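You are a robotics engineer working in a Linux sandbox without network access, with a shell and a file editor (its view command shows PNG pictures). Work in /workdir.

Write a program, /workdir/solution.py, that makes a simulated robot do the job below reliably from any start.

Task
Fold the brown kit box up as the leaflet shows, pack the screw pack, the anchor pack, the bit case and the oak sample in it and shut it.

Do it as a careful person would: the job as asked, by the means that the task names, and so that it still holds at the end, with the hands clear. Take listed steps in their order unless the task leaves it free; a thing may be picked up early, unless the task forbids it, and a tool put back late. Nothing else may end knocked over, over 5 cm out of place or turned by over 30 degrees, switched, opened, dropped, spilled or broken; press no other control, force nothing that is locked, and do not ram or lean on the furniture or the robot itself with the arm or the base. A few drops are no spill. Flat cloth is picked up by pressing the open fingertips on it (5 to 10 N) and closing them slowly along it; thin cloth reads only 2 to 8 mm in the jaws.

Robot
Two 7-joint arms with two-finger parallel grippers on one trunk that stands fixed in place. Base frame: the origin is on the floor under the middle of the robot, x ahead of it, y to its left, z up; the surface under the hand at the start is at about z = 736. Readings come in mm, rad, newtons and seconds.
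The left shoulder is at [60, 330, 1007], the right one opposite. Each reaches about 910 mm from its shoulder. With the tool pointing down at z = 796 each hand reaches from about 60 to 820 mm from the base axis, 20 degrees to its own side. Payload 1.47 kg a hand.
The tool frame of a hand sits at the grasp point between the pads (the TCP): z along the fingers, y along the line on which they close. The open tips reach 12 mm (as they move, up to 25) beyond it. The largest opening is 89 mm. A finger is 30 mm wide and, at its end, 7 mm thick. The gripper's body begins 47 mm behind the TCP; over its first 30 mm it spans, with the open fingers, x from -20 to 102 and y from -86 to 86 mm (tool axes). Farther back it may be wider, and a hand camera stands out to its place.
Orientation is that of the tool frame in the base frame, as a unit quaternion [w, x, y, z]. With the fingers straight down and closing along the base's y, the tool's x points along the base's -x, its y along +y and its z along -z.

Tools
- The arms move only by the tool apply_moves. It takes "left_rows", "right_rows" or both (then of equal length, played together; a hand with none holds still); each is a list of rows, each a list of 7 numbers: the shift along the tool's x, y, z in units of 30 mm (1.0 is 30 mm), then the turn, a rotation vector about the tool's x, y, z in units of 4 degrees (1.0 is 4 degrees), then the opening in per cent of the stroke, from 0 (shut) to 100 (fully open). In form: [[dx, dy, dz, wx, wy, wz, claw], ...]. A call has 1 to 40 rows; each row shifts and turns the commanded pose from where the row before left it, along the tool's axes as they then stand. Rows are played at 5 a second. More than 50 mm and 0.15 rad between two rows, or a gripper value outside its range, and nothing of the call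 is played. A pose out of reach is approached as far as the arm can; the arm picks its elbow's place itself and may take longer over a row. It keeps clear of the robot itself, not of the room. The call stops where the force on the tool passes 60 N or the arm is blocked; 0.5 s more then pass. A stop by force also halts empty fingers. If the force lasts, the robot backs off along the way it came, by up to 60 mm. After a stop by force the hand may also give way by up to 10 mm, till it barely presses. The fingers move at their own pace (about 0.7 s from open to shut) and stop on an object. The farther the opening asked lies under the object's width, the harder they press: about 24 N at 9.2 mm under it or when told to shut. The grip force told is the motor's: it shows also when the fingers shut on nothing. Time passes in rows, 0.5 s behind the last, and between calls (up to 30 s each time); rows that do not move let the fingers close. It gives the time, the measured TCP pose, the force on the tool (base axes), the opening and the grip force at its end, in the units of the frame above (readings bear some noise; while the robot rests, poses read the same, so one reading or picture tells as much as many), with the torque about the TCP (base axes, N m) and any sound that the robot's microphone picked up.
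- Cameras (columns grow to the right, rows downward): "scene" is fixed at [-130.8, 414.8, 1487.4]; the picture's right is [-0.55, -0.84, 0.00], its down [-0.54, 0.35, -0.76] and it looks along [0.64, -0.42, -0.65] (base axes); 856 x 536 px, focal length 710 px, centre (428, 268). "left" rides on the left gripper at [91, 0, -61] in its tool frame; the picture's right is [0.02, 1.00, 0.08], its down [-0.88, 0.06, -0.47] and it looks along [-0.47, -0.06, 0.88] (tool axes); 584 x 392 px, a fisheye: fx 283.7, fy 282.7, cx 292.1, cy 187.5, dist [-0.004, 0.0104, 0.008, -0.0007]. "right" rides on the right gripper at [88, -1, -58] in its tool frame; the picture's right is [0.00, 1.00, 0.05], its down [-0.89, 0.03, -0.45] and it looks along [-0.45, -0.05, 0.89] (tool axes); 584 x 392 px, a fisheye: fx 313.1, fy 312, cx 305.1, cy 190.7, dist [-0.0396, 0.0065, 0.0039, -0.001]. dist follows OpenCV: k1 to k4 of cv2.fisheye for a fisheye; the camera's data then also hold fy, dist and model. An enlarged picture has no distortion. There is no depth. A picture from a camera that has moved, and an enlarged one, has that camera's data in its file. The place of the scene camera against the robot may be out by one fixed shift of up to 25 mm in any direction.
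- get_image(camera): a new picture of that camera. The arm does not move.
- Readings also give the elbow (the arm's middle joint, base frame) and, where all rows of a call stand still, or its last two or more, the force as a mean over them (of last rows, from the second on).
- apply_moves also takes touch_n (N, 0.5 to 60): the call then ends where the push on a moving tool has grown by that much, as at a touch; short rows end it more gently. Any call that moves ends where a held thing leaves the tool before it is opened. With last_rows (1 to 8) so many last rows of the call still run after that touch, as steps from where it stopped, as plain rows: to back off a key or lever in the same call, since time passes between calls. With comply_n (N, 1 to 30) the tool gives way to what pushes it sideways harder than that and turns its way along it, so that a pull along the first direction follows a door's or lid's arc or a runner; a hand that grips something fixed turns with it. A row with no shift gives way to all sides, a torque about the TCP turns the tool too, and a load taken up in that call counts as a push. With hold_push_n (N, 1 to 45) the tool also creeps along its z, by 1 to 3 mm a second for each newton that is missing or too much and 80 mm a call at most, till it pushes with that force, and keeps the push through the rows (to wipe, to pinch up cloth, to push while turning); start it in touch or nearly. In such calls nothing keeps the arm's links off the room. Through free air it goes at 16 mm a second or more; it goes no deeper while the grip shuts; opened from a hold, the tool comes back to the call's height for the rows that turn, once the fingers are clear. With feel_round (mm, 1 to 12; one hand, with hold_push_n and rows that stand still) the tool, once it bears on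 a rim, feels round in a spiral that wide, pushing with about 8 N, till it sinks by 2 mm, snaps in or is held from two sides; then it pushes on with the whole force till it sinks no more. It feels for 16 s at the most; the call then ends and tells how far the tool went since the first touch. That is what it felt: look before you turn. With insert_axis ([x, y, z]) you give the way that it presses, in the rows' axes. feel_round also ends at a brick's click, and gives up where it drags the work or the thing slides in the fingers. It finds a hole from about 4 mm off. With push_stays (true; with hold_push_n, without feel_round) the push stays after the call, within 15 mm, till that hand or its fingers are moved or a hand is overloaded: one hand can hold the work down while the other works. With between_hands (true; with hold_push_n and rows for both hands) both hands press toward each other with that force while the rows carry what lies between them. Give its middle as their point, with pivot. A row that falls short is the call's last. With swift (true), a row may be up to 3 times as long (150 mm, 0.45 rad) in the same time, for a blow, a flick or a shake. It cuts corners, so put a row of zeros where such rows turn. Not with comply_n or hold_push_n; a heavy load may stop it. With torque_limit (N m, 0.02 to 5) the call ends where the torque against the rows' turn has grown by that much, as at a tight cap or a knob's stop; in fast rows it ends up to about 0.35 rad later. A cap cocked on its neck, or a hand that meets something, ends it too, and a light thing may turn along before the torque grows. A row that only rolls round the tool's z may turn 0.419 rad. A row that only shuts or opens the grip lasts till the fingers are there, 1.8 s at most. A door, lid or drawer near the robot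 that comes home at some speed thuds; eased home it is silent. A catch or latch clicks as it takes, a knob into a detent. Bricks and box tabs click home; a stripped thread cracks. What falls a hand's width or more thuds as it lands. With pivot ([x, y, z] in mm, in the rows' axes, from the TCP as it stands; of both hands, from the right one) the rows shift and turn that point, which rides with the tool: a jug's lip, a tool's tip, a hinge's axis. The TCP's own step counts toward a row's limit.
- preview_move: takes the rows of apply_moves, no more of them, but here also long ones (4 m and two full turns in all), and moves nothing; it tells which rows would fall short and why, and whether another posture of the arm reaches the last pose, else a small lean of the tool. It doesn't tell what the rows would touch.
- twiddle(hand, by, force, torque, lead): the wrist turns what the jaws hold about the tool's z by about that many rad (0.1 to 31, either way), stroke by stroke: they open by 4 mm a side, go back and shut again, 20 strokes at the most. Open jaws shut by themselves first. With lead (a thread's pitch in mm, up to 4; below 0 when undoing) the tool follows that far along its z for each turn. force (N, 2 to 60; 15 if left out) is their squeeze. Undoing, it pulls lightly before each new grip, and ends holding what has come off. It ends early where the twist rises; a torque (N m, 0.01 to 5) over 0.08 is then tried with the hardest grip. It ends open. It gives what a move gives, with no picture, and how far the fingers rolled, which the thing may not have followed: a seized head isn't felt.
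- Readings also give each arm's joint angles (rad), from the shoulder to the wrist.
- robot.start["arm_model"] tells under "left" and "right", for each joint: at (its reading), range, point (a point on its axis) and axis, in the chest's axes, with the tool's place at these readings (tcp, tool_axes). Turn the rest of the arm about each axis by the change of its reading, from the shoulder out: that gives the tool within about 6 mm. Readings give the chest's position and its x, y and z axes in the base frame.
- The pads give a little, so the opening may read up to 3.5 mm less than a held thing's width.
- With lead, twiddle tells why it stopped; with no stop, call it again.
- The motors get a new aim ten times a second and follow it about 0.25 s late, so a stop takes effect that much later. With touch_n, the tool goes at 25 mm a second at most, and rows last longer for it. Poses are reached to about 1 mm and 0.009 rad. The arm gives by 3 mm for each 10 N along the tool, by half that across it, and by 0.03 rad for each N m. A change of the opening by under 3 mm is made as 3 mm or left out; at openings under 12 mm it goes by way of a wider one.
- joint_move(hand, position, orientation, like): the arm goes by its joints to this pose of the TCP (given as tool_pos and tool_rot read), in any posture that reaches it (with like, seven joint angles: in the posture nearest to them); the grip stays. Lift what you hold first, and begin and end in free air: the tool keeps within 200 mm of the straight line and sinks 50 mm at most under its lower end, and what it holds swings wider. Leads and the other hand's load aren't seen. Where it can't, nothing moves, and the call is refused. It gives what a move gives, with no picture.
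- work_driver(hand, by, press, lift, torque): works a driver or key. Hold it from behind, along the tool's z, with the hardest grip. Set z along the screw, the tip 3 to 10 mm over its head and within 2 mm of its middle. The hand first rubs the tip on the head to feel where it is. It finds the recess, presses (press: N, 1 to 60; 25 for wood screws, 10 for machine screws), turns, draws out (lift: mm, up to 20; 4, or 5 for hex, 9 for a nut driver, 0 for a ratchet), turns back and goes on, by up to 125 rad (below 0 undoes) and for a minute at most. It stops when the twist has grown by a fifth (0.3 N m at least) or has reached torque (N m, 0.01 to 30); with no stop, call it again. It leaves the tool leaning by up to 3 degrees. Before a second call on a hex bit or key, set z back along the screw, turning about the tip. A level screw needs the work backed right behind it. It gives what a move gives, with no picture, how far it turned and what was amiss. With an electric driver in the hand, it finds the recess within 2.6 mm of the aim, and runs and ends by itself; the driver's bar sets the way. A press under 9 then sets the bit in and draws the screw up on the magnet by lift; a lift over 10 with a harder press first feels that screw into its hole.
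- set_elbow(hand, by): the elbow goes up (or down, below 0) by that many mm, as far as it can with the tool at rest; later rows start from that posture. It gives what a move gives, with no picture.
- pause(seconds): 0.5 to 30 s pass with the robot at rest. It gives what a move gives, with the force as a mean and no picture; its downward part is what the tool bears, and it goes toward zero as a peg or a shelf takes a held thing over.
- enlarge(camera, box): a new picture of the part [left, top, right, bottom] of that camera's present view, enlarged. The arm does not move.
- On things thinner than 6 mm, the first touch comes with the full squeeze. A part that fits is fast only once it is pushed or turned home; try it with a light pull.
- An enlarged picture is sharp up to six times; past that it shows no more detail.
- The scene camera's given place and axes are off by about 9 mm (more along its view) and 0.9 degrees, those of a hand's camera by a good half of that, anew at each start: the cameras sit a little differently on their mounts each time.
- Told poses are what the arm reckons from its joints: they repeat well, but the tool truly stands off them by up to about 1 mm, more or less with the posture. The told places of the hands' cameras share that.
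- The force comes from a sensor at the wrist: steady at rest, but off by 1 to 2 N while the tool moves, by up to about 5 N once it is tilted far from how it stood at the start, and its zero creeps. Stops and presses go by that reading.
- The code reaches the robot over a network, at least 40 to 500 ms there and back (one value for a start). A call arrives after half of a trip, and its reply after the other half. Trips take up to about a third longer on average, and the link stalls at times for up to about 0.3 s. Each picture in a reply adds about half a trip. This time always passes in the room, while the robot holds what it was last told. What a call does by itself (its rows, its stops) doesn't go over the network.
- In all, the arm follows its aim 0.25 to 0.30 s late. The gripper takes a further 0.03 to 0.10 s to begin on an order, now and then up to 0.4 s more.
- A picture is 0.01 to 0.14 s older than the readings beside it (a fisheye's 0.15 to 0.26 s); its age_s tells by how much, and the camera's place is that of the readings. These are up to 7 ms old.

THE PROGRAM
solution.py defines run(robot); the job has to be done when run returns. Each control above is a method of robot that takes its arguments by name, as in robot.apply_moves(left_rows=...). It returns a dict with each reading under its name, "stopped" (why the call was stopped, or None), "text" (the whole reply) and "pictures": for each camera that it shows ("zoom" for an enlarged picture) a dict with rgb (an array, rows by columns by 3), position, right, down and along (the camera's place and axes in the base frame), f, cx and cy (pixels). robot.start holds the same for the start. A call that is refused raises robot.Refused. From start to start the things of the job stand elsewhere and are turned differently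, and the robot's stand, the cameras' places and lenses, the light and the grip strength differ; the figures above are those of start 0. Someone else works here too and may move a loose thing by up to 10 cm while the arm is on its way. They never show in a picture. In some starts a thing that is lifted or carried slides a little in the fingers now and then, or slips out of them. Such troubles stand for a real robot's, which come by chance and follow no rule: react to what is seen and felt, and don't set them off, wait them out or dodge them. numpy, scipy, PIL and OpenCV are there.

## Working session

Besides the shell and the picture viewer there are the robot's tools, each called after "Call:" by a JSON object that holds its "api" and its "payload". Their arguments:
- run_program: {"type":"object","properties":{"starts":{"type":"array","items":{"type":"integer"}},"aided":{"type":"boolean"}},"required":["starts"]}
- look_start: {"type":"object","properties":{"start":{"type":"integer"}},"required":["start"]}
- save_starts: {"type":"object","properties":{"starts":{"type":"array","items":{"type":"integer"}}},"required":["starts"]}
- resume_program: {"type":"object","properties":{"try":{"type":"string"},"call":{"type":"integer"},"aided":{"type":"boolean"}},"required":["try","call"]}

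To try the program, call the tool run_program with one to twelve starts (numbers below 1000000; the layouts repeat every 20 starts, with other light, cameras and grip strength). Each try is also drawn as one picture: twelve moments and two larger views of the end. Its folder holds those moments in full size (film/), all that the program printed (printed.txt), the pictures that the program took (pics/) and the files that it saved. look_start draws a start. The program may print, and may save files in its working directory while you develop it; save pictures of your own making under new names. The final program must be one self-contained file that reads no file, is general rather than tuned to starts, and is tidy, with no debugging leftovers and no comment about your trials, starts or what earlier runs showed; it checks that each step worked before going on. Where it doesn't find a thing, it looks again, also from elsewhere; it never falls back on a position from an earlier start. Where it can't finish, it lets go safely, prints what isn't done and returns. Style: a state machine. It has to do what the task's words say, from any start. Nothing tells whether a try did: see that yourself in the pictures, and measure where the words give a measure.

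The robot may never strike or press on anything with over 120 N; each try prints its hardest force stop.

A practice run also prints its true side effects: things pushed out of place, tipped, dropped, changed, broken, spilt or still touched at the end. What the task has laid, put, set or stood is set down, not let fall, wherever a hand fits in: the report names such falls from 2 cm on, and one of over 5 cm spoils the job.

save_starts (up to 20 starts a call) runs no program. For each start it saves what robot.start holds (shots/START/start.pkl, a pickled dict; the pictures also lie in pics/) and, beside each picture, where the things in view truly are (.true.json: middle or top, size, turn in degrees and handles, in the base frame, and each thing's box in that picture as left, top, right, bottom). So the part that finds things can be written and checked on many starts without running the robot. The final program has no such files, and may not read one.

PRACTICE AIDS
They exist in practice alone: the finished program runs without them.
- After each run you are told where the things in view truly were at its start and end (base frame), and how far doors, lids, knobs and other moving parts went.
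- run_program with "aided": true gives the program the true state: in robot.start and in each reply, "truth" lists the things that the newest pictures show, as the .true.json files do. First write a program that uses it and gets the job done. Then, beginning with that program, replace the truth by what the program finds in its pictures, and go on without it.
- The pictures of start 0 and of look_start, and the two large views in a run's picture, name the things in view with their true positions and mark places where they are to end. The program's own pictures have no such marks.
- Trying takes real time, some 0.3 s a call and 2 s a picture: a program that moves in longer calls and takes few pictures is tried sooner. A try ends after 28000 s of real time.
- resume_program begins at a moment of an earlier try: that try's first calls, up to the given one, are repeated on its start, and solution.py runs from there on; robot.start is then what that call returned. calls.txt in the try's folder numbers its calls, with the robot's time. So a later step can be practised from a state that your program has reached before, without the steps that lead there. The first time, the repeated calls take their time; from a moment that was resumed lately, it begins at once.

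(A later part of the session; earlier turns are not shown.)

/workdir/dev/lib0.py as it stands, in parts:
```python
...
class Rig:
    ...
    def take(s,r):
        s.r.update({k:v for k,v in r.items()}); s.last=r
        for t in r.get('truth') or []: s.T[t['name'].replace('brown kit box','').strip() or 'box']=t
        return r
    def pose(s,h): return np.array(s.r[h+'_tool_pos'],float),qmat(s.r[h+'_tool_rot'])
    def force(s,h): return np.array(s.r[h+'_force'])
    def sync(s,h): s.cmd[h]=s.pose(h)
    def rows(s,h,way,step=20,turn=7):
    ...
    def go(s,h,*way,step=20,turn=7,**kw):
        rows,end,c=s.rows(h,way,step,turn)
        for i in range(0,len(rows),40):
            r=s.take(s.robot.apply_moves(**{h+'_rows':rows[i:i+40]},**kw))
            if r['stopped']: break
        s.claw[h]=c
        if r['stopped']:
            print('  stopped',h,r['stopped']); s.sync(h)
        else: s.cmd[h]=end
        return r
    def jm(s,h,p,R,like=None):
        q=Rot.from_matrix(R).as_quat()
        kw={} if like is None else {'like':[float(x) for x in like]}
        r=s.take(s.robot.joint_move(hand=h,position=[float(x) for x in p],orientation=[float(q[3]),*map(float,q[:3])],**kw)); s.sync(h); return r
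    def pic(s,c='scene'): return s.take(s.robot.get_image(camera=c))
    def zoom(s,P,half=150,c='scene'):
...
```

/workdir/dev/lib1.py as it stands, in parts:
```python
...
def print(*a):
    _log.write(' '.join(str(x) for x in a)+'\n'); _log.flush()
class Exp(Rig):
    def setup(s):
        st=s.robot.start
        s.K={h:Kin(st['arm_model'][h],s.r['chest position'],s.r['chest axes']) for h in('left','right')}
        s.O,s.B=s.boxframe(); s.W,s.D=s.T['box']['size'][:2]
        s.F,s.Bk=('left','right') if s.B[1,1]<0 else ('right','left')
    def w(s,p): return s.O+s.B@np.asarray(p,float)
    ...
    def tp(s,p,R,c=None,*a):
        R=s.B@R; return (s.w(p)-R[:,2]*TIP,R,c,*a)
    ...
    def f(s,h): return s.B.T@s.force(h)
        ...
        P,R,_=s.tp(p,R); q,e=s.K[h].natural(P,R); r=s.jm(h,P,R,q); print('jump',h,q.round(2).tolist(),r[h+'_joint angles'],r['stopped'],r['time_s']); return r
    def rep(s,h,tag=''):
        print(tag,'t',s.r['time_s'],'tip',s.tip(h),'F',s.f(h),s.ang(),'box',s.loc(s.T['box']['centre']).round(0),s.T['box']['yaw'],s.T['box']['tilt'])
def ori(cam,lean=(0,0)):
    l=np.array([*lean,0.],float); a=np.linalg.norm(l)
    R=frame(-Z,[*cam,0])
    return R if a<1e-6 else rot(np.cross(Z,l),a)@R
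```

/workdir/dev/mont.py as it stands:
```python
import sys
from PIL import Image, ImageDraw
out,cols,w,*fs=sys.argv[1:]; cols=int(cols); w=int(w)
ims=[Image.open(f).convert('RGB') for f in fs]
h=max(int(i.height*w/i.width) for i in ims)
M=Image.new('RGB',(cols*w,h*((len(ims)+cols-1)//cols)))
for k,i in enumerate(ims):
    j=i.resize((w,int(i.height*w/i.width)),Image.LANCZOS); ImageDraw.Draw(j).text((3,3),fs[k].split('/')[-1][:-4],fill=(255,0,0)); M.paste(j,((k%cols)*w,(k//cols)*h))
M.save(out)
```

View /workdir/dev/v.png

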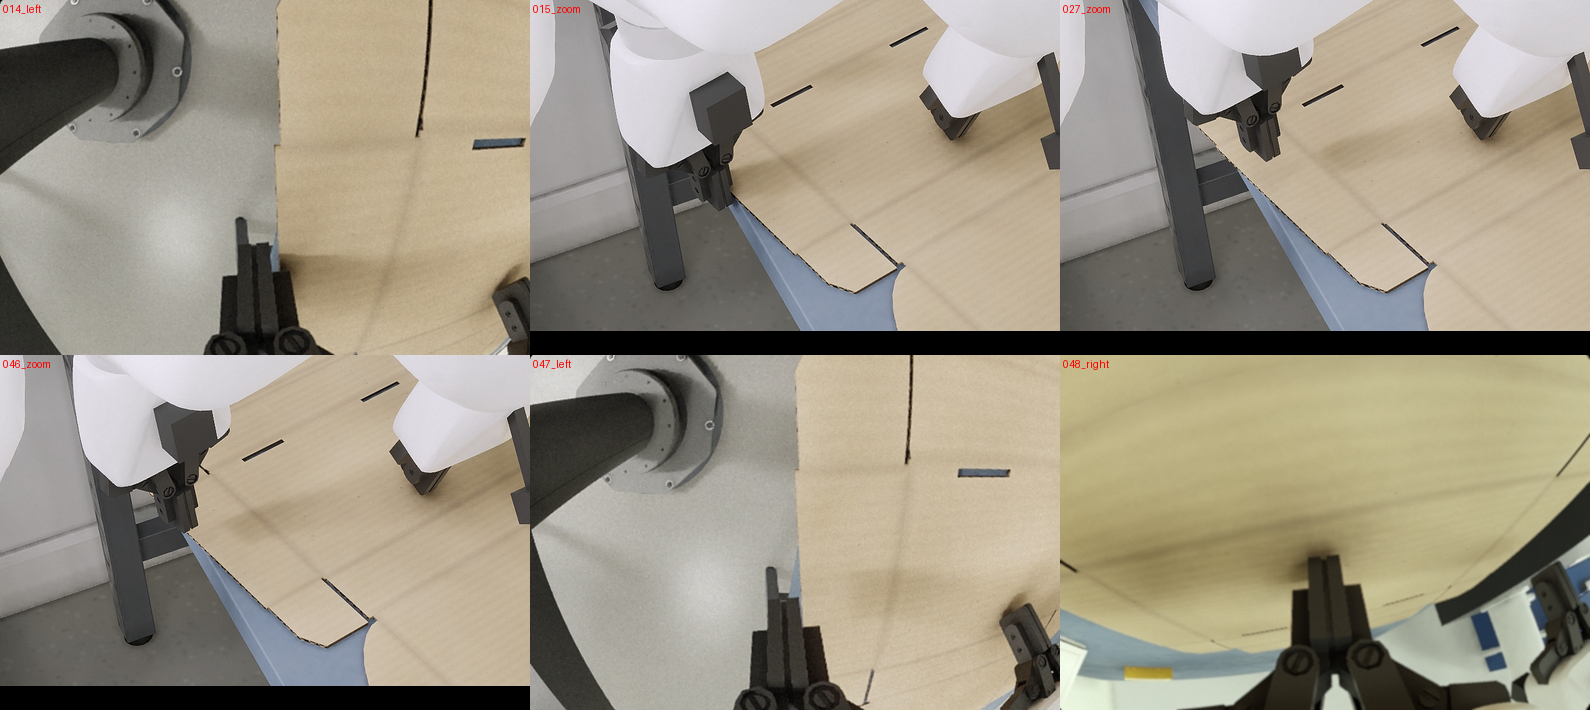

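```bash
cd /workdir && head -12 $(dev/last)/calls.txt | tr '\n' ';'; sed -i "s/print('  stopped',h,r\['stopped'\])/(print('  stopped',h,r['stopped']) if 'as was asked' not in r['stopped'] else None)/" dev/lib0.py; sed -i "s/print(tag,'t',s.r\['time_s'\],'tip'/print(tag,'tip'/" dev/lib1.py; cat > dev/e3.py <<'E'
def run(robot):
    g=Exp(robot); print(list(robot.start)); g.setup(); F,B=g.F,g.Bk; W,D=g.W,g.D
    g.go(B,(g.cmd[B][0]-Z*6,),step=2); g.rep(B,'hold')
    RF=ori((0,-1),(45,0)); E=W/2+53
    g.go(F,g.tp([E+20,-65,40],RF)); g.go(F,g.tp([E+20,-65,-8],RF),g.tp([E+2,-65,-8],RF),step=5); g.rep(F,'under')
    g.zoom(g.w([W/2,-40,20]),80)
    def at(a,r=46): 
        a=np.radians(a); return g.tp([W/2+r*np.cos(a)+1.5*np.sin(a)+5,-65,1.5+r*np.sin(a)-1.5*np.cos(a)-5],RF)
    still=[(None,)]*4
    for a,r in ((0,50),(3,50),(6,50),(10,48),(15,46),(20,46),(30,46),(25,46),(20,46),(15,46),(45,46),(60,46),(50,46),(40,46),(30,46),(75,44),(90,44),(80,44),(70,44),(60,44),(45,44),(90,44),(105,44),(120,44),(110,44),(100,44),(90,44),(70,44)):
        g.go(F,at(a,r),*still,step=6); g.rep(F,f'a{a}')
    g.take(robot.pause(seconds=20)); g.rep(F,'later')
    for a,r in ((100,44),(120,44),(140,44),(160,44),(130,44),(100,44),(80,44)):
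        g.go(F,at(a,r),*still,step=6); g.rep(F,f'a{a}')
    g.zoom(g.w([W/2,0,20]),130)
    # pad friction on the far side
    g.go(F,g.tp([W/2,-65,150],ori((0,-1))))
    RF=ori((0,-1),(-6,0))
    def pad(p): 
        R=g.B@RF; y=R[:,1]*np.sign(R[:,1]@g.B[:,0]); return (g.w(p)+y*44.4-R[:,2]*12,R,100)
    g.go(F,pad([-E-8,-40,150]),pad([-E-8,-40,12])); g.go(F,pad([-E-8,-40,-5]),step=2,touch_n=2); g.rep(F,'table')
    g.pic(F)
    g.go(F,(g.cmd[F][0]+Z*0.6,)); g.go(F,(g.cmd[F][0]+g.B[:,0]*15,),step=1,touch_n=2); g.rep(F,'edge')
    e=g.cmd[F][0]; H=53
    for a in (0,2,4,6,10,15,20,30,40):
        g.go(F,(e-g.B[:,0]*((H-2)*np.cos(np.radians(a))-H)+Z*(H-2)*np.sin(np.radians(a)),),*still,step=3); g.rep(F,f'arc{a}')
    g.pic(F)
E
dev/mk dev/lib0.py dev/kin.py dev/lib1.py dev/e3.py
```

```text
1 1.5 s apply_moves;2 3.1 s apply_moves;3 9.8 s joint_move;4 15.4 s joint_move;5 17.6 s apply_moves;6 19.8 s apply_moves;7 21.2 s apply_moves;8 23.5 s apply_moves;9 26.4 s apply_moves;10 26.7 s get_image;11 27.1 s enlarge;12 28.4 s apply_moves;
```

Call:
{"api": "resume_program", "payload": {"try": "005_start1", "call": 7, "aided": true}}

```text
start 1: the program ran to its end; ended at 157 s after 58 calls; force stops 0; side effects: kit box is still touched; picture: runs/006_start1/film.png
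truly, at the start (base frame, mm): brown kit box middle [535.0, 29.0, 737.0], turned -168.0 degrees; screw pack middle [786.0, 353.0, 745.0], turned 152.0 degrees; brown kit box inside top [535.0, 28.0, 738.0], turned -168.0 degrees; anchor pack middle [709.0, -367.0, 744.0], turned 114.0 degrees; bit case middle [467.0, 385.0, 744.0], turned 109.0 degrees; oak sample middle [549.0, -371.0, 744.0], turned -49.0 degrees; brown kit box right lid wing middle [457.0, -199.0, 737.0], turned to 0.0 degrees (shut 90.0, open 0.0); brown kit box right back ear middle [425.0, -100.0, 737.0], turned to 0.0 degrees (shut 90.0, open 0.0); brown kit box right front ear middle [383.0, 106.0, 737.0], turned to -0.0 degrees (shut 90.0, open 0.0); brown kit box lid middle [576.0, -171.0, 737.0], turned to 0.0 degrees (shut 90.0, open 0.0); brown kit box right side middle [404.0, 2.0, 737.0], turned to 0.0 degrees (shut 90.0, open 0.0); brown kit box back wall middle [556.0, -74.0, 737.0], turned to -0.0 degrees (shut 90.0, open 0.0); brown kit box wall top middle [507.0, 161.0, 737.0], turned to -0.0 degrees (shut 90.0, open 0.0); brown kit box front wall middle [513.0, 132.0, 737.0], turned to -0.0 degrees (shut 90.0, open 0.0); brown kit box inner wall middle [501.0, 189.0, 737.0], turned to -0.0 degrees (shut 90.0, open 0.0); brown kit box lid flap middle [595.0, -265.0, 737.0], turned to 0.0 degrees (shut 90.0, open 0.0)
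truly, at the end (base frame, mm): brown kit box middle [538.0, 31.0, 737.0], turned -168.0 degrees; screw pack middle [786.0, 353.0, 745.0], turned 152.0 degrees; brown kit box inside top [539.0, 30.0, 738.0], turned -168.0 degrees; anchor pack middle [709.0, -367.0, 744.0], turned 114.0 degrees; oak sample middle [549.0, -371.0, 744.0], turned -49.0 degrees; brown kit box back wall middle [560.0, -71.0, 737.0], turned to 0.0 degrees (shut 90.0, open 0.0); brown kit box left side middle [669.0, 59.0, 737.0], turned to -0.0 degrees (shut 90.0, open 0.0); brown kit box left front ear middle [647.0, 163.0, 737.0], turned to 0.0 degrees (shut 90.0, open 0.0); brown kit box front wall middle [517.0, 134.0, 737.0], turned to 0.0 degrees (shut 90.0, open 0.0); brown kit box wall top middle [511.0, 163.0, 737.0], turned to -0.0 degrees (shut 90.0, open 0.0); brown kit box left back ear middle [690.0, -43.0, 737.0], turned to 0.0 degrees (shut 90.0, open 0.0); brown kit box inner wall middle [505.0, 191.0, 737.0], turned to -0.0 degrees (shut 90.0, open 0.0); brown kit box lid middle [581.0, -169.0, 737.0], turned to -0.0 degrees (shut 90.0, open 0.0); brown kit box right side middle [408.0, 4.0, 737.0], turned to 0.0 degrees (shut 90.0, open 0.0); brown kit box right back ear middle [430.0, -99.0, 737.0], turned to 0.0 degrees (shut 90.0, open 0.0); brown kit box left lid wing middle [701.0, -147.0, 737.0], turned to 0.0 degrees (shut 90.0, open 0.0)
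truly, parts that move: brown kit box right lid wing turns from 90 (shut) to 0 (open) degrees: 0 at the start, 0 to 0 on the way, 0 at the end; brown kit box right back ear turns from 90 (shut) to 0 (open) degrees: 0 at the start, 0 to 0 on the way, 0 at the end; brown kit box right front ear turns from 90 (shut) to 0 (open) degrees: -0 at the start, -0 to -0 on the way, -0 at the end; brown kit box lid turns from 90 (shut) to 0 (open) degrees: 0 at the start, 0 to 0 on the way, -0 at the end; brown kit box right side turns from 90 (shut) to 0 (open) degrees: 0 at the start, 0 to 0 on the way, 0 at the end; brown kit box back wall turns from 90 (shut) to 0 (open) degrees: -0 at the start, -0 to -0 on the way, 0 at the end; brown kit box wall top turns from 90 (shut) to 0 (open) degrees: -0 at the start, -0 to -0 on the way, -0 at the end; brown kit box front wall turns from 90 (shut) to 0 (open) degrees: -0 at the start, -0 to -0 on the way, 0 at the end
```

```bash
cd /workdir; R=$(dev/last); cat $R/log.txt; python3 dev/mont.py dev/v.png 4 400 $(ls $R/pics/*.png | grep -v /000_)
```

```text
['stopped', 'text', 'time_s', 'left_tool_pos', 'left_tool_rot', 'left_force', 'left_torque', 'left_gripper_width', 'left_gripper_force', 'left_joint angles', 'left_elbow', 'right_tool_pos', 'right_tool_rot', 'right_force', 'right_torque', 'right_gripper_width', 'right_gripper_force', 'right_joint angles', 'right_elbow', "right joints allow a turn about the tool's z of", 'chest position', 'chest axes', 'truth', 'pictures', 'arm_model']
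hold tip [-11.2  40.4   9.3] F [ 6.5  2.2 19.7]  box [-1.  0.  2.] -168.0 0
under tip [179.6 -65.   -0.9] F [ 0.3 -0.2  0.8]  box [-2.  0.  2.] -168.0 0
a0 tip [180.  -65.3   1.4] F [ 0.2 -0.4  0.6]  box [-2. -1.  2.] -168.0 0
a3 tip [180.2 -65.    3.8] F [ 0.1 -0.3  0.8]  box [-2. -1.  2.] -168.0 0
a6 tip [179.7 -65.2   6.7] F [ 0.3 -0.2  0.7]  box [-2. -1.  2.] -168.0 0
a10 tip [177.6 -65.5   9.9] F [ 0.4 -0.2  0.8]  box [-2. -1.  2.] -168.0 0
a15 tip [174.5 -65.1  13.6] F [ 0.6 -0.2  0.5]  box [-2. -1.  2.] -168.0 0
a20 tip [173.9 -65.1  17. ] F [0.4 0.  0.5]  box [-2. -1.  2.] -168.0 0
a30 tip [170.6 -64.8  24.5] F [0.4 0.1 0.5]  box [-2. -1.  2.] -168.0 0
a25 tip [172.2 -65.4  20.9] F [ 0.4 -0.1  0.7]  box [-2. -1.  2.] -168.0 0
a20 tip [173.7 -65.4  17.2] F [ 0.2 -0.   0.6]  box [-2. -1.  2.] -168.0 0
a15 tip [174.6 -65.4  13. ] F [ 0.1 -0.1  0.5]  box [-3. -0.  2.] -168.0 0
a45 tip [162.9 -65.3  34.6] F [0.5 0.2 0.6]  box [-3. -0.  2.] -168.0 0
a60 tip [153.8 -64.7  42. ] F [0.3 0.1 0.6]  box [-3. -0.  2.] -168.0 0
a50 tip [160.6 -65.   37.6] F [ 0.3 -0.2  0.5]  box [-3. -0.  2.] -168.0 0
a40 tip [165.9 -65.3  31.6] F [0.4 0.  0.7]  box [-3. -0.  2.] -168.0 0
a30 tip [170.3 -64.9  24.6] F [ 0.4 -0.1  0.5]  box [-3. -0.  2.] -168.0 0
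a75 tip [142.1 -65.3  45.3] F [ 0.6 -0.1  0.4]  box [-3. -0.  2.] -168.0 0
a90 tip [131.4 -65.3  46.9] F [ 0.6 -0.   0.5]  box [-3. -0.  2.] -168.0 0
a80 tip [138.7 -64.8  46.1] F [ 0.5 -0.3  0.6]  box [-3. -0.  2.] -168.0 0
a70 tip [146.1 -64.9  43.8] F [0.4 0.  0.4]  box [-3. -0.  2.] -168.0 0
a60 tip [153.1 -65.4  40.7] F [ 0.5 -0.1  0.6]  box [-3. -0.  2.] -168.0 0
a45 tip [161.7 -65.1  33.2] F [ 0.3 -0.1  0.5]  box [-3. -0.  2.] -168.0 0
a90 tip [130.9 -65.1  47.5] F [ 0.4 -0.1  0.4]  box [-3. -0.  2.] -168.0 0
a105 tip [119.3 -65.3  46.4] F [ 0.6 -0.2  0.4]  box [-3. -0.  2.] -168.0 0
a120 tip [108.8 -65.   42.6] F [ 0.2 -0.5  0.4]  box [-3. -0.  2.] -168.0 0
a110 tip [115.7 -64.8  45.6] F [ 0.3 -0.3  0.4]  box [-3. -0.  2.] -168.0 0
a100 tip [123.  -65.2  46.9] F [ 0.3 -0.1  0.3]  box [-3. -0.  2.] -168.0 0
a90 tip [130.7 -65.1  47.4] F [ 0.4 -0.1  0.5]  box [-3. -0.  2.] -168.0 0
a70 tip [145.7 -65.4  44.6] F [0.2 0.1 0.5]  box [-3. -0.  2.] -168.0 0
later tip [145.7 -65.4  44.6] F [ 0.3 -0.1  0.4]  box [-3. -0.  2.] -168.0 0
a100 tip [123.3 -64.9  47.6] F [ 0.4 -0.1  0. ]  box [-3. -0.  2.] -168.0 0
a120 tip [109.3 -65.1  42.8] F [ 0.2 -0.   0.3]  box [-3. -0.  2.] -168.0 0
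a140 tip [ 97.  -65.3  33.4] F [ 0.3 -0.1  0.4]  box [-3. -0.  2.] -168.0 0
a160 tip [ 88.8 -65.8  20.1] F [ 0.4 -0.1  0.2]  box [-3. -0.  2.] -168.0 0
a130 tip [102.4 -64.8  38.1] F [ 0.3 -0.1  0. ]  box [-3. -0.  2.] -168.0 0
a100 tip [123.1 -65.3  47.7] F [0.3 0.  0.1]  box [-3. -0.  2.] -168.0 0
a80 tip [138.8 -64.7  46.7] F [ 0.1 -0.1  0.2]  box [-3. -0.  2.] -168.0 0
table tip [-105.2  -40.2   -4.1] F [-0.1  0.5  0.6]  box [-3. -0.  2.] -168.0 0
edge tip [-90.  -40.   -3.6] F [-0.1  0.5 -0.2]  box [-3. -0.  2.] -168.0 0
arc0 tip [-88.6 -39.8  -3.5] F [-0.3  0.3 -0.3]  box [-3. -0.  2.] -168.0 0
arc2 tip [-88.7 -39.7  -1.3] F [-0.1  0.3 -0.2]  box [-3. -0.  2.] -168.0 0
arc4 tip [-88.5 -39.8  -0.6] F [-0.2  0.4 -0.4]  box [-3. -0.  2.] -168.0 0
arc6 tip [-88.5 -39.8   1.6] F [-0.2  0.2 -0.3]  box [-3. -0.  2.] -168.0 0
arc10 tip [-87.6 -39.4   5.2] F [-0.2  0.1 -0.1]  box [-3. -0.  2.] -168.0 0
arc15 tip [-86.8 -39.8   9.6] F [-0.2  0.4 -0.2]  box [-3. -0.  2.] -168.0 0
arc20 tip [-85.1 -39.5  14. ] F [-0.3  0.3 -0.2]  box [-3. -0.  2.] -168.0 0
arc30 tip [-81.7 -39.6  21.2] F [-0.3  0.2  0. ]  box [-3. -0.  2.] -168.0 0
arc40 tip [-76.7 -39.3  28.6] F [-0.1  0.  -0.3]  box [-3. -0.  2.] -168.0 0
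```

```bash
cd /workdir && python3 - <<'E'
s=open('dev/lib0.py').read()
s=s.replace("""            if r['stopped']: break
""","""            rem=[l for l in r['text'].split('\\n') if not l.startswith(('time_s','left_','right_','chest','left joints allow','right joints allow')) and 'as was asked' not in l]
            if rem: print('  REM',rem); short=True
            if r['stopped']: break
""").replace("rows,end,c=s.rows(h,way,step,turn)\n","rows,end,c=s.rows(h,way,step,turn); short=False\n").replace("""        else: s.cmd[h]=end
""","""        else:
            s.cmd[h]=end
            d=np.linalg.norm(end[0]-s.pose(h)[0])
            if d>2+0.7*np.linalg.norm(s.force(h)): print('  OFF',h,end[0]-s.pose(h)[0],s.r[h+'_joint angles']); s.sync(h)
""")
open('dev/lib0.py','w').write(s)
E
cat > dev/e3.py <<'E'
def run(robot):
    g=Exp(robot); g.setup(); F,B=g.F,g.Bk; W,D=g.W,g.D
    g.cmd[B]=(g.cmd[B][0]-Z*6,g.cmd[B][1])
    g.go(B,(g.cmd[B][0]-Z*6+g.B@[2.5,1,0],),step=2); g.rep(B,'hold')
    E=W/2+53;still=[(None,)]*4
    RF=ori((0,-1),(-6,0))
    def pad(p): 
        R=g.B@RF; y=R[:,1]*np.sign(R[:,1]@g.B[:,0]); return (g.w(p)+y*44.4-R[:,2]*12,R,100)
    g.go(F,pad([-E-8,-40,150]),pad([-E-8,-40,12])); g.go(F,pad([-E-8,-40,-5]),step=2,touch_n=2); g.rep(F,'table')
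    g.pic(F)
    g.go(F,(g.cmd[F][0]+Z*0.6,)); g.go(F,(g.cmd[F][0]+g.B[:,0]*15,),step=1,touch_n=2); g.rep(F,'edge')
    e=g.cmd[F][0]; H=53
    for a in (0,2,4,6,10,15,20,30,40,50,60):
        g.go(F,(e-g.B[:,0]*((H-2)*np.cos(np.radians(a))-H)+Z*(H-2)*np.sin(np.radians(a)),),*still,step=3); g.rep(F,f'arc{a}')
    g.pic(F)
E
dev/mk dev/lib0.py dev/kin.py dev/lib1.py dev/e3.py
```

```text
(no output)
```

Call:
{"api": "resume_program", "payload": {"try": "005_start1", "call": 7, "aided": true}}

```text
start 1: the program ran to its end; ended at 58 s after 18 calls; force stops 0; side effects: kit box is still touched; picture: runs/007_start1/film.png
truly, at the start (base frame, mm): brown kit box middle [535.0, 29.0, 737.0], turned -168.0 degrees; screw pack middle [786.0, 353.0, 745.0], turned 152.0 degrees; brown kit box inside top [535.0, 28.0, 738.0], turned -168.0 degrees; anchor pack middle [709.0, -367.0, 744.0], turned 114.0 degrees; bit case middle [467.0, 385.0, 744.0], turned 109.0 degrees; oak sample middle [549.0, -371.0, 744.0], turned -49.0 degrees; brown kit box right lid wing middle [457.0, -199.0, 737.0], turned to 0.0 degrees (shut 90.0, open 0.0); brown kit box right back ear middle [425.0, -100.0, 737.0], turned to 0.0 degrees (shut 90.0, open 0.0); brown kit box right front ear middle [383.0, 106.0, 737.0], turned to -0.0 degrees (shut 90.0, open 0.0); brown kit box lid middle [576.0, -171.0, 737.0], turned to 0.0 degrees (shut 90.0, open 0.0); brown kit box right side middle [404.0, 2.0, 737.0], turned to 0.0 degrees (shut 90.0, open 0.0); brown kit box back wall middle [556.0, -74.0, 737.0], turned to -0.0 degrees (shut 90.0, open 0.0); brown kit box wall top middle [507.0, 161.0, 737.0], turned to -0.0 degrees (shut 90.0, open 0.0); brown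 kit box front wall middle [513.0, 132.0, 737.0], turned to -0.0 degrees (shut 90.0, open 0.0); brown kit box inner wall middle [501.0, 189.0, 737.0], turned to -0.0 degrees (shut 90.0, open 0.0); brown kit box lid flap middle [595.0, -265.0, 737.0], turned to 0.0 degrees (shut 90.0, open 0.0)
truly, at the end (base frame, mm): brown kit box middle [533.0, 29.0, 737.0], turned -168.0 degrees; screw pack middle [786.0, 353.0, 745.0], turned 152.0 degrees; brown kit box inside top [533.0, 27.0, 738.0], turned -168.0 degrees; anchor pack middle [709.0, -367.0, 744.0], turned 114.0 degrees; oak sample middle [549.0, -371.0, 744.0], turned -49.0 degrees; brown kit box back wall middle [556.0, -74.0, 737.0], turned to -0.0 degrees (shut 90.0, open 0.0); brown kit box left side middle [663.0, 57.0, 737.0], turned to 1.0 degrees (shut 90.0, open 0.0); brown kit box left front ear middle [640.0, 161.0, 737.0], turned to -0.0 degrees (shut 90.0, open 0.0); brown kit box front wall middle [510.0, 131.0, 737.0], turned to 0.0 degrees (shut 90.0, open 0.0); brown kit box left back ear middle [686.0, -45.0, 737.0], turned to 0.0 degrees (shut 90.0, open 0.0); brown kit box wall top middle [504.0, 160.0, 737.0], turned to -0.0 degrees (shut 90.0, open 0.0); brown kit box lid middle [577.0, -171.0, 737.0], turned to 0.0 degrees (shut 90.0, open 0.0); brown kit box right side middle [403.0, 0.0, 737.0], turned to 0.0 degrees (shut 90.0, open 0.0); brown kit box right back ear middle [426.0, -102.0, 737.0], turned to 0.0 degrees (shut 90.0, open 0.0); brown kit box inner wall middle [498.0, 188.0, 737.0], turned to -0.0 degrees (shut 90.0, open 0.0); brown kit box left lid wing middle [698.0, -148.0, 737.0], turned to 0.0 degrees (shut 90.0, open 0.0)
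truly, parts that move: brown kit box right lid wing turns from 90 (shut) to 0 (open) degrees: 0 at the start, 0 to 0 on the way, 0 at the end; brown kit box right back ear turns from 90 (shut) to 0 (open) degrees: 0 at the start, 0 to 0 on the way, 0 at the end; brown kit box right front ear turns from 90 (shut) to 0 (open) degrees: -0 at the start, -0 to -0 on the way, 0 at the end; brown kit box lid turns from 90 (shut) to 0 (open) degrees: 0 at the start, 0 to 0 on the way, 0 at the end; brown kit box right side turns from 90 (shut) to 0 (open) degrees: 0 at the start, 0 to 0 on the way, 0 at the end; brown kit box back wall turns from 90 (shut) to 0 (open) degrees: -0 at the start, -0 to -0 on the way, -0 at the end; brown kit box wall top turns from 90 (shut) to 0 (open) degrees: -0 at the start, -0 to -0 on the way, -0 at the end; brown kit box front wall turns from 90 (shut) to 0 (open) degrees: -0 at the start, -0 to -0 on the way, 0 at the end
```

```bash
cd /workdir; R=$(dev/last); cat $R/log.txt; python3 dev/mont.py dev/v.png 3 500 $(ls $R/pics/*.png | grep -v /000_) $R/film/11*
```

```text
hold tip [-10.5  40.7   9.4] F [ 2.8  0.8 17.4]  box [0. 0. 2.] -168.0 0
table tip [-123.5  -40.4   -5.7] F [-0.1  0.   0.8]  box [0. 0. 2.] -168.0 0
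edge tip [-112.7  -40.3   -5.4] F [-0.1 -0.2 -0.1]  box [1. 1. 2.] -168.0 0
arc0 tip [-112.   -40.5   -5.4] F [ 0.   0.  -0.1]  box [2. 1. 2.] -168.0 0
arc2 tip [-111.3  -40.1   -3.7] F [0.  0.2 0.2] ls=1 box [2. 1. 2.] -168.0 0
arc4 tip [-111.1  -40.    -1.7] F [0.  0.1 0.1] ls=1 box [2. 1. 2.] -168.0 0
arc6 tip [-111.2  -40.1   -0.6] F [0.1 0.3 0.1] ls=1 box [2. 1. 2.] -168.0 0
arc10 tip [-110.4  -40.4    3.2] F [-0.1  0.1  0.2] ls=1 box [2. 1. 2.] -168.0 0
arc15 tip [-109.5  -40.1    7.9] F [-0.   0.3  0.1] ls=1 box [2. 1. 2.] -168.0 0
arc20 tip [-108.   -39.8   11.7] F [-0.1  0.   0.1] ls=1 box [2. 1. 2.] -168.0 0
arc30 tip [-104.8  -40.    19.6] F [-0.1  0.1  0. ] ls=1 box [2. 1. 2.] -168.0 0
arc40 tip [-99.6 -40.   26.8] F [-0.2  0.2  0.2] ls=1 box [2. 1. 2.] -168.0 0
arc50 tip [-93.3 -40.6  32.7] F [0.  0.2 0.2] ls=1 box [2. 1. 2.] -168.0 0
arc60 tip [-86.7 -40.2  38.1] F [ 0.1 -0.   0.1] ls=1 box [2. 1. 2.] -168.0 0
```

```bash
cd /workdir && cat > dev/e3.py <<'E'
def run(robot):
    g=Exp(robot); g.setup(); F,B=g.F,g.Bk; W,D=g.W,g.D
    RB=ori((0,1),(0,25))
    g.go(B,g.tp([0,40,60],RB,100),g.tp([0,40,10],RB,100)); g.go(B,g.tp([0,40,-20],RB),step=3,touch_n=3); g.rep(B,'touch')
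    g.go(B,(g.cmd[B][0]-Z*9,),step=2); g.rep(B,'hold')
    E=W/2+53;still=[(None,)]*3
    RF=ori((0,-1),(-6,0))
    def pad(p): 
        R=g.B@RF; y=R[:,1]*np.sign(R[:,1]@g.B[:,0]); return (g.w(p)+y*22-R[:,2]*21,R,50)
    g.go(F,pad([100,-100,150]),pad([-E-8,-100,150]),pad([-E-8,-20,150]),pad([-E-8,-20,12]),step=40); g.go(F,pad([-E-8,-20,-5]),step=2,touch_n=2); g.rep(F,'table')
    g.pic(F)
    g.go(F,(g.cmd[F][0]+Z*0.6,)); g.go(F,(g.cmd[F][0]+g.B[:,0]*15,),step=1,touch_n=2); g.rep(F,'edge')
    e=g.cmd[F][0]; H=53
    for a in (0,2,4,6,10,15,20,30,40,50,60):
        g.go(F,(e-g.B[:,0]*((H-2)*np.cos(np.radians(a))-H)+Z*(H-2)*np.sin(np.radians(a)),),*still,step=3); g.rep(F,f'arc{a}')
    g.pic(F)
E
dev/mk dev/lib0.py dev/kin.py dev/lib1.py dev/e3.py
```

```text
(no output)
```

Call:
{"api": "resume_program", "payload": {"try": "005_start1", "call": 4, "aided": true}}

```text
start 1: the program ran to its end; ended at 53 s after 20 calls; force stops 0; side effects: kit box is still touched; picture: runs/008_start1/film.png
truly, at the start (base frame, mm): brown kit box middle [535.0, 29.0, 737.0], turned -168.0 degrees; screw pack middle [786.0, 353.0, 745.0], turned 152.0 degrees; brown kit box inside top [535.0, 28.0, 738.0], turned -168.0 degrees; anchor pack middle [709.0, -367.0, 744.0], turned 114.0 degrees; bit case middle [467.0, 385.0, 744.0], turned 109.0 degrees; oak sample middle [549.0, -371.0, 744.0], turned -49.0 degrees; brown kit box right lid wing middle [457.0, -199.0, 737.0], turned to 0.0 degrees (shut 90.0, open 0.0); brown kit box right back ear middle [425.0, -100.0, 737.0], turned to 0.0 degrees (shut 90.0, open 0.0); brown kit box right front ear middle [383.0, 106.0, 737.0], turned to -0.0 degrees (shut 90.0, open 0.0); brown kit box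 lid middle [576.0, -171.0, 737.0], turned to 0.0 degrees (shut 90.0, open 0.0); brown kit box right side middle [404.0, 2.0, 737.0], turned to 0.0 degrees (shut 90.0, open 0.0); brown kit box back wall middle [556.0, -74.0, 737.0], turned to -0.0 degrees (shut 90.0, open 0.0); brown kit box wall top middle [507.0, 161.0, 737.0], turned to -0.0 degrees (shut 90.0, open 0.0); brown kit box front wall middle [513.0, 132.0, 737.0], turned to -0.0 degrees (shut 90.0, open 0.0); brown kit box inner wall middle [501.0, 189.0, 737.0], turned to -0.0 degrees (shut 90.0, open 0.0); brown kit box lid flap middle [595.0, -265.0, 737.0], turned to 0.0 degrees (shut 90.0, open 0.0)
truly, at the end (base frame, mm): brown kit box middle [533.0, 28.0, 737.0], turned -168.0 degrees; screw pack middle [786.0, 353.0, 745.0], turned 152.0 degrees; brown kit box inside top [533.0, 26.0, 738.0], turned -168.0 degrees; anchor pack middle [709.0, -367.0, 744.0], turned 114.0 degrees; bit case middle [467.0, 385.0, 744.0], turned 109.0 degrees; oak sample middle [549.0, -371.0, 744.0], turned -49.0 degrees; brown kit box back wall middle [555.0, -75.0, 737.0], turned to -0.0 degrees (shut 90.0, open 0.0); brown kit box left side middle [663.0, 56.0, 737.0], turned to 0.1 degrees (shut 90.0, open 0.0); brown kit box left front ear middle [640.0, 160.0, 737.0], turned to -0.0 degrees (shut 90.0, open 0.0); brown kit box left back ear middle [685.0, -46.0, 737.0], turned to 0.0 degrees (shut 90.0, open 0.0); brown kit box right side middle [403.0, 0.0, 737.0], turned to 0.0 degrees (shut 90.0, open 0.0); brown kit box right back ear middle [425.0, -103.0, 737.0], turned to 0.0 degrees (shut 90.0, open 0.0); brown kit box front wall middle [510.0, 131.0, 737.0], turned to 0.0 degrees (shut 90.0,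 open 0.0); brown kit box lid middle [576.0, -172.0, 737.0], turned to 0.0 degrees (shut 90.0, open 0.0); brown kit box wall top middle [504.0, 159.0, 737.0], turned to -0.0 degrees (shut 90.0, open 0.0); brown kit box inner wall middle [498.0, 188.0, 737.0], turned to -0.0 degrees (shut 90.0, open 0.0)
truly, parts that move: brown kit box right lid wing turns from 90 (shut) to 0 (open) degrees: 0 at the start, 0 to 0 on the way, 0 at the end; brown kit box right back ear turns from 90 (shut) to 0 (open) degrees: 0 at the start, 0 to 0 on the way, 0 at the end; brown kit box right front ear turns from 90 (shut) to 0 (open) degrees: -0 at the start, -0 to -0 on the way, 0 at the end; brown kit box lid turns from 90 (shut) to 0 (open) degrees: 0 at the start, 0 to 0 on the way, 0 at the end; brown kit box right side turns from 90 (shut) to 0 (open) degrees: 0 at the start, 0 to 0 on the way, 0 at the end; brown kit box back wall turns from 90 (shut) to 0 (open) degrees: -0 at the start, -0 to -0 on the way, -0 at the end; brown kit box wall top turns from 90 (shut) to 0 (open) degrees: -0 at the start, -0 to -0 on the way, -0 at the end; brown kit box front wall turns from 90 (shut) to 0 (open) degrees: -0 at the start, -0 to -0 on the way, 0 at the end
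```

```bash
cd /workdir; R=$(dev/last); cat $R/log.txt; python3 dev/mont.py dev/v.png 3 500 $(ls $R/pics/*.png | grep -v /000_) $R/film/11*
```

```text
touch tip [-0.4 40.  -1.2] F [ 0.1 -0.1  0.7]  box [0. 0. 2.] -168.0 0
hold tip [-0.5 40.  -1.7] F [ 5.2  0.7 14.5]  box [0. 0. 2.] -168.0 0
table tip [-146.4  -19.7    3.6] F [ 0.1 -0.1  0.6]  box [-1. -1.  2.] -168.0 0
edge tip [-136.4  -20.3    3.4] F [-0.2  0.   0.1]  box [1. 1. 2.] -168.0 0
arc0 tip [-134.7  -19.4    3.8] F [-0.6 -0.3  0.3]  box [2. 1. 2.] -168.0 0
arc2 tip [-134.8  -19.3    5.9] F [-0.  -0.1  0. ]  box [2. 1. 2.] -168.0 0
arc4 tip [-134.6  -19.2    7.7] F [-0.2  0.1 -0.1]  box [2. 1. 2.] -168.0 0
arc6 tip [-134.8  -19.6    8.8] F [0.2 0.3 0. ]  box [2. 1. 2.] -168.0 0
arc10 tip [-133.8  -20.1   12.9] F [-0.   0.3  0. ]  box [2. 1. 2.] -168.0 0
arc15 tip [-133.5  -19.3   17.4] F [-0.1  0.2  0. ]  box [2. 1. 2.] -168.0 0
arc20 tip [-132.5  -20.2   20.8] F [0.  0.  0.2]  box [2. 1. 2.] -168.0 0
arc30 tip [-127.9  -20.2   29. ] F [-0.1  0.2  0.2]  box [2. 1. 2.] -168.0 0
arc40 tip [-123.4  -19.7   36.3] F [-0.1  0.2  0.3]  box [2. 1. 2.] -168.0 0
arc50 tip [-117.6  -19.6   43. ] F [0.1 0.4 0.1]  box [2. 1. 2.] -168.0 0
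arc60 tip [-109.4  -19.8   47.9] F [0.2 0.3 0.1]  box [2. 1. 2.] -168.0 0
```

```bash
cd /workdir && sed -i "s/'F',s.f(h),s.ang()/'F',s.f(h),'O',s.tip(o),s.f(o),s.ang()/; s/    def rep(s,h,tag=''):/    def rep(s,h,tag=''):\n        o='left' if h=='right' else 'right'/" dev/lib1.py && cat > dev/e3.py <<'E'
def run(robot):
    g=Exp(robot); g.setup(); F,B=g.F,g.Bk; W,D=g.W,g.D
    RB=ori((0,1),(0,25))
    g.go(B,g.tp([0,40,60],RB,100),g.tp([0,40,10],RB,100)); g.go(B,g.tp([0,40,-20],RB),step=3,touch_n=3); g.rep(B,'touch')
    g.go(B,*[(None,)]*8,hold_push_n=20,push_stays=True,insert_axis=(g.cmd[B][1].T@-Z).tolist()); g.rep(B,'hold')
    E=W/2+53;still=[(None,)]*0
    RF=ori((0,-1),(-6,0))
    def pad(p): 
        R=g.B@RF; y=R[:,1]*np.sign(R[:,1]@g.B[:,0]); return (g.w(p)+y*22-R[:,2]*21,R,50)
    g.go(F,pad([100,-100,150]),pad([-E-8,-100,150]),pad([-E-8,-20,150]),pad([-E-8,-20,12]),step=40); g.rep(F,'over'); g.go(F,pad([-E-8,-20,-5]),step=2,touch_n=2); g.rep(F,'table')
    g.go(F,(g.cmd[F][0]+Z*0.6,)); 
    for i in range(7):
        g.go(F,(g.cmd[F][0]+g.B[:,0]*2,),step=1); g.rep(F,'edge')
        if g.f(F)[0]<-4: break
    e=g.cmd[F][0]; H=53
    for aa in ((4,8,12),(20,28,36),(44,52,60)):
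        g.go(F,*[(e-g.B[:,0]*((H-1)*np.cos(np.radians(a))-H)+Z*(H-1)*np.sin(np.radians(a)),) for a in aa],*still,step=10); g.rep(F,f'arc{aa}')
    g.pic(F)
E
dev/mk dev/lib0.py dev/kin.py dev/lib1.py dev/e3.py
```

```text
(no output)
```

Call:
{"api": "resume_program", "payload": {"try": "005_start1", "call": 4, "aided": true}}

```text
start 1: the program ran to its end; ended at 40 s after 15 calls; force stops 0; side effects: kit box is still touched; picture: runs/009_start1/film.png
truly, at the start (base frame, mm): brown kit box middle [535.0, 29.0, 737.0], turned -168.0 degrees; screw pack middle [786.0, 353.0, 745.0], turned 152.0 degrees; brown kit box inside top [535.0, 28.0, 738.0], turned -168.0 degrees; anchor pack middle [709.0, -367.0, 744.0], turned 114.0 degrees; bit case middle [467.0, 385.0, 744.0], turned 109.0 degrees; oak sample middle [549.0, -371.0, 744.0], turned -49.0 degrees; brown kit box right lid wing middle [457.0, -199.0, 737.0], turned to 0.0 degrees (shut 90.0, open 0.0); brown kit box right back ear middle [425.0, -100.0, 737.0], turned to 0.0 degrees (shut 90.0, open 0.0); brown kit box right front ear middle [383.0, 106.0, 737.0], turned to -0.0 degrees (shut 90.0, open 0.0); brown kit box lid middle [576.0, -171.0, 737.0], turned to 0.0 degrees (shut 90.0, open 0.0); brown kit box right side middle [404.0, 2.0, 737.0], turned to 0.0 degrees (shut 90.0, open 0.0); brown kit box back wall middle [556.0, -74.0, 737.0], turned to -0.0 degrees (shut 90.0, open 0.0); brown kit box wall top middle [507.0, 161.0, 737.0], turned to -0.0 degrees (shut 90.0, open 0.0); brown kit box front wall middle [513.0, 132.0, 737.0], turned to -0.0 degrees (shut 90.0, open 0.0); brown kit box inner wall middle [501.0, 189.0, 737.0], turned to -0.0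 degrees (shut 90.0, open 0.0); brown kit box lid flap middle [595.0, -265.0, 737.0], turned to 0.0 degrees (shut 90.0, open 0.0)
truly, at the end (base frame, mm): brown kit box middle [536.0, 31.0, 737.0], turned -168.0 degrees; screw pack middle [786.0, 353.0, 745.0], turned 152.0 degrees; brown kit box inside top [537.0, 29.0, 738.0], turned -168.0 degrees; anchor pack middle [709.0, -367.0, 744.0], turned 114.0 degrees; bit case middle [467.0, 385.0, 744.0], turned 109.0 degrees; oak sample middle [549.0, -371.0, 744.0], turned -49.0 degrees; brown kit box back wall middle [558.0, -72.0, 737.0], turned to 0.0 degrees (shut 90.0, open 0.0); brown kit box left side middle [667.0, 58.0, 740.0], turned to 7.3 degrees (shut 90.0, open 0.0); brown kit box left front ear middle [644.0, 162.0, 740.0], turned to -0.0 degrees (shut 90.0, open 0.0); brown kit box left back ear middle [688.0, -44.0, 740.0], turned to 0.0 degrees (shut 90.0, open 0.0); brown kit box right side middle [406.0, 3.0, 737.0], turned to 0.0 degrees (shut 90.0, open 0.0); brown kit box right back ear middle [428.0, -99.0, 737.0], turned to 0.0 degrees (shut 90.0, open 0.0); brown kit box lid middle [579.0, -170.0, 737.0], turned to -0.0 degrees (shut 90.0, open 0.0); brown kit box front wall middle [515.0, 134.0, 737.0], turned to 0.0 degrees (shut 90.0, open 0.0); brown kit box wall top middle [508.0, 162.0, 737.0], turned to -0.0 degrees (shut 90.0, open 0.0); brown kit box inner wall middle [502.0, 191.0, 737.0], turned to -0.0 degrees (shut 90.0, open 0.0)
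truly, parts that move: brown kit box right lid wing turns from 90 (shut) to 0 (open) degrees: 0 at the start, 0 to 0 on the way, 0 at the end; brown kit box right back ear turns from 90 (shut) to 0 (open) degrees: 0 at the start, 0 to 0 on the way, 0 at the end; brown kit box right front ear turns from 90 (shut) to 0 (open) degrees: -0 at the start, -0 to -0 on the way, 0 at the end; brown kit box lid turns from 90 (shut) to 0 (open) degrees: 0 at the start, 0 to 0 on the way, -0 at the end; brown kit box right side turns from 90 (shut) to 0 (open) degrees: 0 at the start, 0 to 0 on the way, 0 at the end; brown kit box back wall turns from 90 (shut) to 0 (open) degrees: -0 at the start, -0 to -0 on the way, 0 at the end; brown kit box wall top turns from 90 (shut) to 0 (open) degrees: -0 at the start, -0 to -0 on the way, -0 at the end; brown kit box front wall turns from 90 (shut) to 0 (open) degrees: -0 at the start, -0 to -0 on the way, 0 at the end
```

```bash
cd /workdir; R=$(dev/last); cat $R/log.txt; python3 dev/mont.py dev/v.png 3 500 runs/008*/pics/0[0-9][1-9]*.png $(ls $R/pics/*.png | grep -v /000_) $R/film/11*
```

```text
touch tip [-0.4 40.  -1.2] F [ 0.1 -0.1  0.7] O [167.2 -30.2 149.9] [ 0.1 -0.3  0.2]  box [0. 0. 2.] -168.0 0
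hold tip [-1.7 39.4 -1.7] F [ 5.3  1.  19.2] O [167.6 -30.1 150.1] [-0.  -0.2  0.2]  box [-1. -1.  2.] -168.0 0
over tip [-146.1  -20.    12.3] F [-0.3 -0.3  0.2] O [-2.1 39.2 -1.8] [ 5.7  1.4 20.8]  box [-1. -1.  2.] -168.0 0
table tip [-145.4  -20.5    3.9] F [-0.1 -0.1  0.2] O [-2.3 39.3 -1.8] [ 5.6  1.2 20.6]  box [-1. -1.  2.] -168.0 0
edge tip [-144.   -19.9    4.3] F [-0.1 -0.3  0.4] O [-2.4 39.  -1.8] [ 4.7  0.9 20. ]  box [-2. -1.  2.] -168.0 0
edge tip [-141.9  -19.8    4.7] F [-0.1 -0.2  0.4] O [-2.4 39.  -1.8] [ 4.6  0.9 20.2]  box [-2. -1.  2.] -168.0 0
edge tip [-140.1  -19.7    4.4] F [-0.2 -0.1  0.2] O [-2.5 38.9 -1.8] [ 4.7  0.9 20. ]  box [-2. -1.  2.] -168.0 0
edge tip [-138.9  -19.9    4.7] F [-2.5  0.2  0.6] O [-2.6 38.9 -1.8] [ 4.6  0.7 20.2] ls=1 box [-2. -1.  2.] -168.0 0
edge tip [-138.4  -20.2    4.8] F [-5.4  0.9  0. ] O [-2.6 38.8 -1.8] [ 4.8  0.6 20.4] ls=1 box [-2. -1.  2.] -168.0 0
arc(4, 8, 12) tip [-136.4  -20.7   14.7] F [-6.7  0.5 -1.9] O [-2.5 38.6 -1.8] [ 4.6  0.5 20.3] ls=12 box [-1. -2.  2.] -168.0 0
arc(20, 28, 36) tip [-124.2  -20.1   34.2] F [-0.   0.3  0.2] O [-2.5 38.6 -1.9] [ 4.5  0.5 20.1] ls=7 box [-1. -2.  2.] -168.0 0
arc(44, 52, 60) tip [-109.   -19.9   49.2] F [-0.2  0.1  0.3] O [-2.6 38.6 -1.9] [ 3.8  0.3 19.7] ls=7 box [-1. -2.  2.] -168.0 0
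```

```bash
cd /workdir && sed -i "s/'O',s.tip(o),s.f(o),/'O',s.f(o),/" dev/lib1.py && cat > dev/e3.py <<'E'
def run(robot):
    g=Exp(robot); g.setup(); F,B=g.F,g.Bk; W,D=g.W,g.D
    E=W/2+53;still=[(None,)]*3
    RF=ori((0,-1),(-15,0))
    def cor(x,z): return g.tp([-W/2-x-7*np.cos(np.radians(15)),-25,z-7*np.sin(np.radians(15))],RF,0)
    def at(a,r):
        a=np.radians(a); return cor(r*np.cos(a)+1.5*np.sin(a),1.5+r*np.sin(a)-1.5*np.cos(a))
    g.go(F,cor(60,40),cor(60,4.6)); g.rep(F,'down')
    g.go(F,cor(51,4.6),step=3); g.rep(F,'in')
    for a,r in ((10,50),(15,48),(20,46),(30,42),(45,40),(35,40),(20,40),(10,40),(45,40),(60,40),(75,40),(90,40),(80,40),(70,40),(60,40),(45,40),(90,40),(105,40),(120,40),(110,40),(100,40),(90,40),(70,40)):
        g.go(F,at(a,r),*still,step=6); f=g.f(F); t=np.radians(a); g.rep(F,f'a{a} M={-r*(f[0]*np.sin(t)+f[2]*np.cos(t)):.0f}')
    g.take(robot.pause(seconds=20)); g.rep(F,'later')
    for a,r in ((100,40),(120,40),(140,40),(100,40),(80,40)):
        g.go(F,at(a,r),*still,step=6); f=g.f(F); t=np.radians(a); g.rep(F,f'a{a} M={-r*(f[0]*np.sin(t)+f[2]*np.cos(t)):.0f}')
    g.pic(F)
E
dev/mk dev/lib0.py dev/kin.py dev/lib1.py dev/e3.py
```

```text
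(no output)
```

Call:
{"api": "resume_program", "payload": {"try": "009_start1", "call": 15, "aided": true}}

```text
start 1: the program ran to its end; ended at 111 s after 32 calls; force stops 0; side effects: kit box is still touched; picture: runs/010_start1/film.png
truly, at the start (base frame, mm): brown kit box middle [535.0, 29.0, 737.0], turned -168.0 degrees; screw pack middle [786.0, 353.0, 745.0], turned 152.0 degrees; brown kit box inside top [535.0, 28.0, 738.0], turned -168.0 degrees; anchor pack middle [709.0, -367.0, 744.0], turned 114.0 degrees; bit case middle [467.0, 385.0, 744.0], turned 109.0 degrees; oak sample middle [549.0, -371.0, 744.0], turned -49.0 degrees; brown kit box right lid wing middle [457.0, -199.0, 737.0], turned to 0.0 degrees (shut 90.0, open 0.0); brown kit box right back ear middle [425.0, -100.0, 737.0], turned to 0.0 degrees (shut 90.0, open 0.0); brown kit box right front ear middle [383.0, 106.0, 737.0], turned to -0.0 degrees (shut 90.0, open 0.0); brown kit box lid middle [576.0, -171.0, 737.0], turned to 0.0 degrees (shut 90.0, open 0.0); brown kit box right side middle [404.0, 2.0, 737.0], turned to 0.0 degrees (shut 90.0, open 0.0); brown kit box back wall middle [556.0, -74.0, 737.0], turned to -0.0 degrees (shut 90.0, open 0.0); brown kit box wall top middle [507.0, 161.0, 737.0], turned to -0.0 degrees (shut 90.0, open 0.0); brown kit box front wall middle [513.0, 132.0, 737.0], turned to -0.0 degrees (shut 90.0, open 0.0); brown kit box inner wall middle [501.0, 189.0, 737.0], turned to -0.0 degrees (shut 90.0, open 0.0); brown kit box lid flap middle [595.0, -265.0, 737.0], turned to 0.0 degrees (shut 90.0, open 0.0)
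truly, at the end (base frame, mm): brown kit box middle [538.0, 31.0, 737.0], turned -168.0 degrees; screw pack middle [786.0, 353.0, 745.0], turned 152.0 degrees; brown kit box inside top [539.0, 30.0, 738.0], turned -168.0 degrees; anchor pack middle [709.0, -367.0, 744.0], turned 114.0 degrees; bit case middle [467.0, 385.0, 744.0], turned 109.0 degrees; oak sample middle [549.0, -371.0, 744.0], turned -49.0 degrees; brown kit box back wall middle [560.0, -72.0, 737.0], turned to 0.0 degrees (shut 90.0, open 0.0); brown kit box left side middle [669.0, 59.0, 737.0], turned to 0.0 degrees (shut 90.0, open 0.0); brown kit box left front ear middle [646.0, 163.0, 737.0], turned to -0.0 degrees (shut 90.0, open 0.0); brown kit box left back ear middle [690.0, -43.0, 737.0], turned to 0.0 degrees (shut 90.0, open 0.0); brown kit box right side middle [408.0, 3.0, 737.0], turned to 0.0 degrees (shut 90.0, open 0.0); brown kit box right back ear middle [430.0, -99.0, 737.0], turned to 0.0 degrees (shut 90.0, open 0.0); brown kit box lid middle [581.0, -169.0, 737.0], turned to -0.0 degrees (shut 90.0, open 0.0); brown kit box front wall middle [516.0, 134.0, 737.0], turned to -0.0 degrees (shut 90.0, open 0.0); brown kit box wall top middle [510.0, 163.0, 737.0], turned to 0.0 degrees (shut 90.0, open 0.0); brown kit box inner wall middle [504.0, 191.0, 737.0], turned to 0.0 degrees (shut 90.0, open 0.0)
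truly, parts that move: brown kit box right lid wing turns from 90 (shut) to 0 (open) degrees: 0 at the start, 0 to 0 on the way, 0 at the end; brown kit box right back ear turns from 90 (shut) to 0 (open) degrees: 0 at the start, 0 to 0 on the way, 0 at the end; brown kit box right front ear turns from 90 (shut) to 0 (open) degrees: -0 at the start, -0 to -0 on the way, 0 at the end; brown kit box lid turns from 90 (shut) to 0 (open) degrees: 0 at the start, 0 to 0 on the way, -0 at the end; brown kit box right side turns from 90 (shut) to 0 (open) degrees: 0 at the start, 0 to 0 on the way, 0 at the end; brown kit box back wall turns from 90 (shut) to 0 (open) degrees: -0 at the start, -0 to -0 on the way, 0 at the end; brown kit box wall top turns from 90 (shut) to 0 (open) degrees: -0 at the start, -0 to -0 on the way, 0 at the end; brown kit box front wall turns from 90 (shut) to 0 (open) degrees: -0 at the start, -0 to -0 on the way, -0 at the end
```

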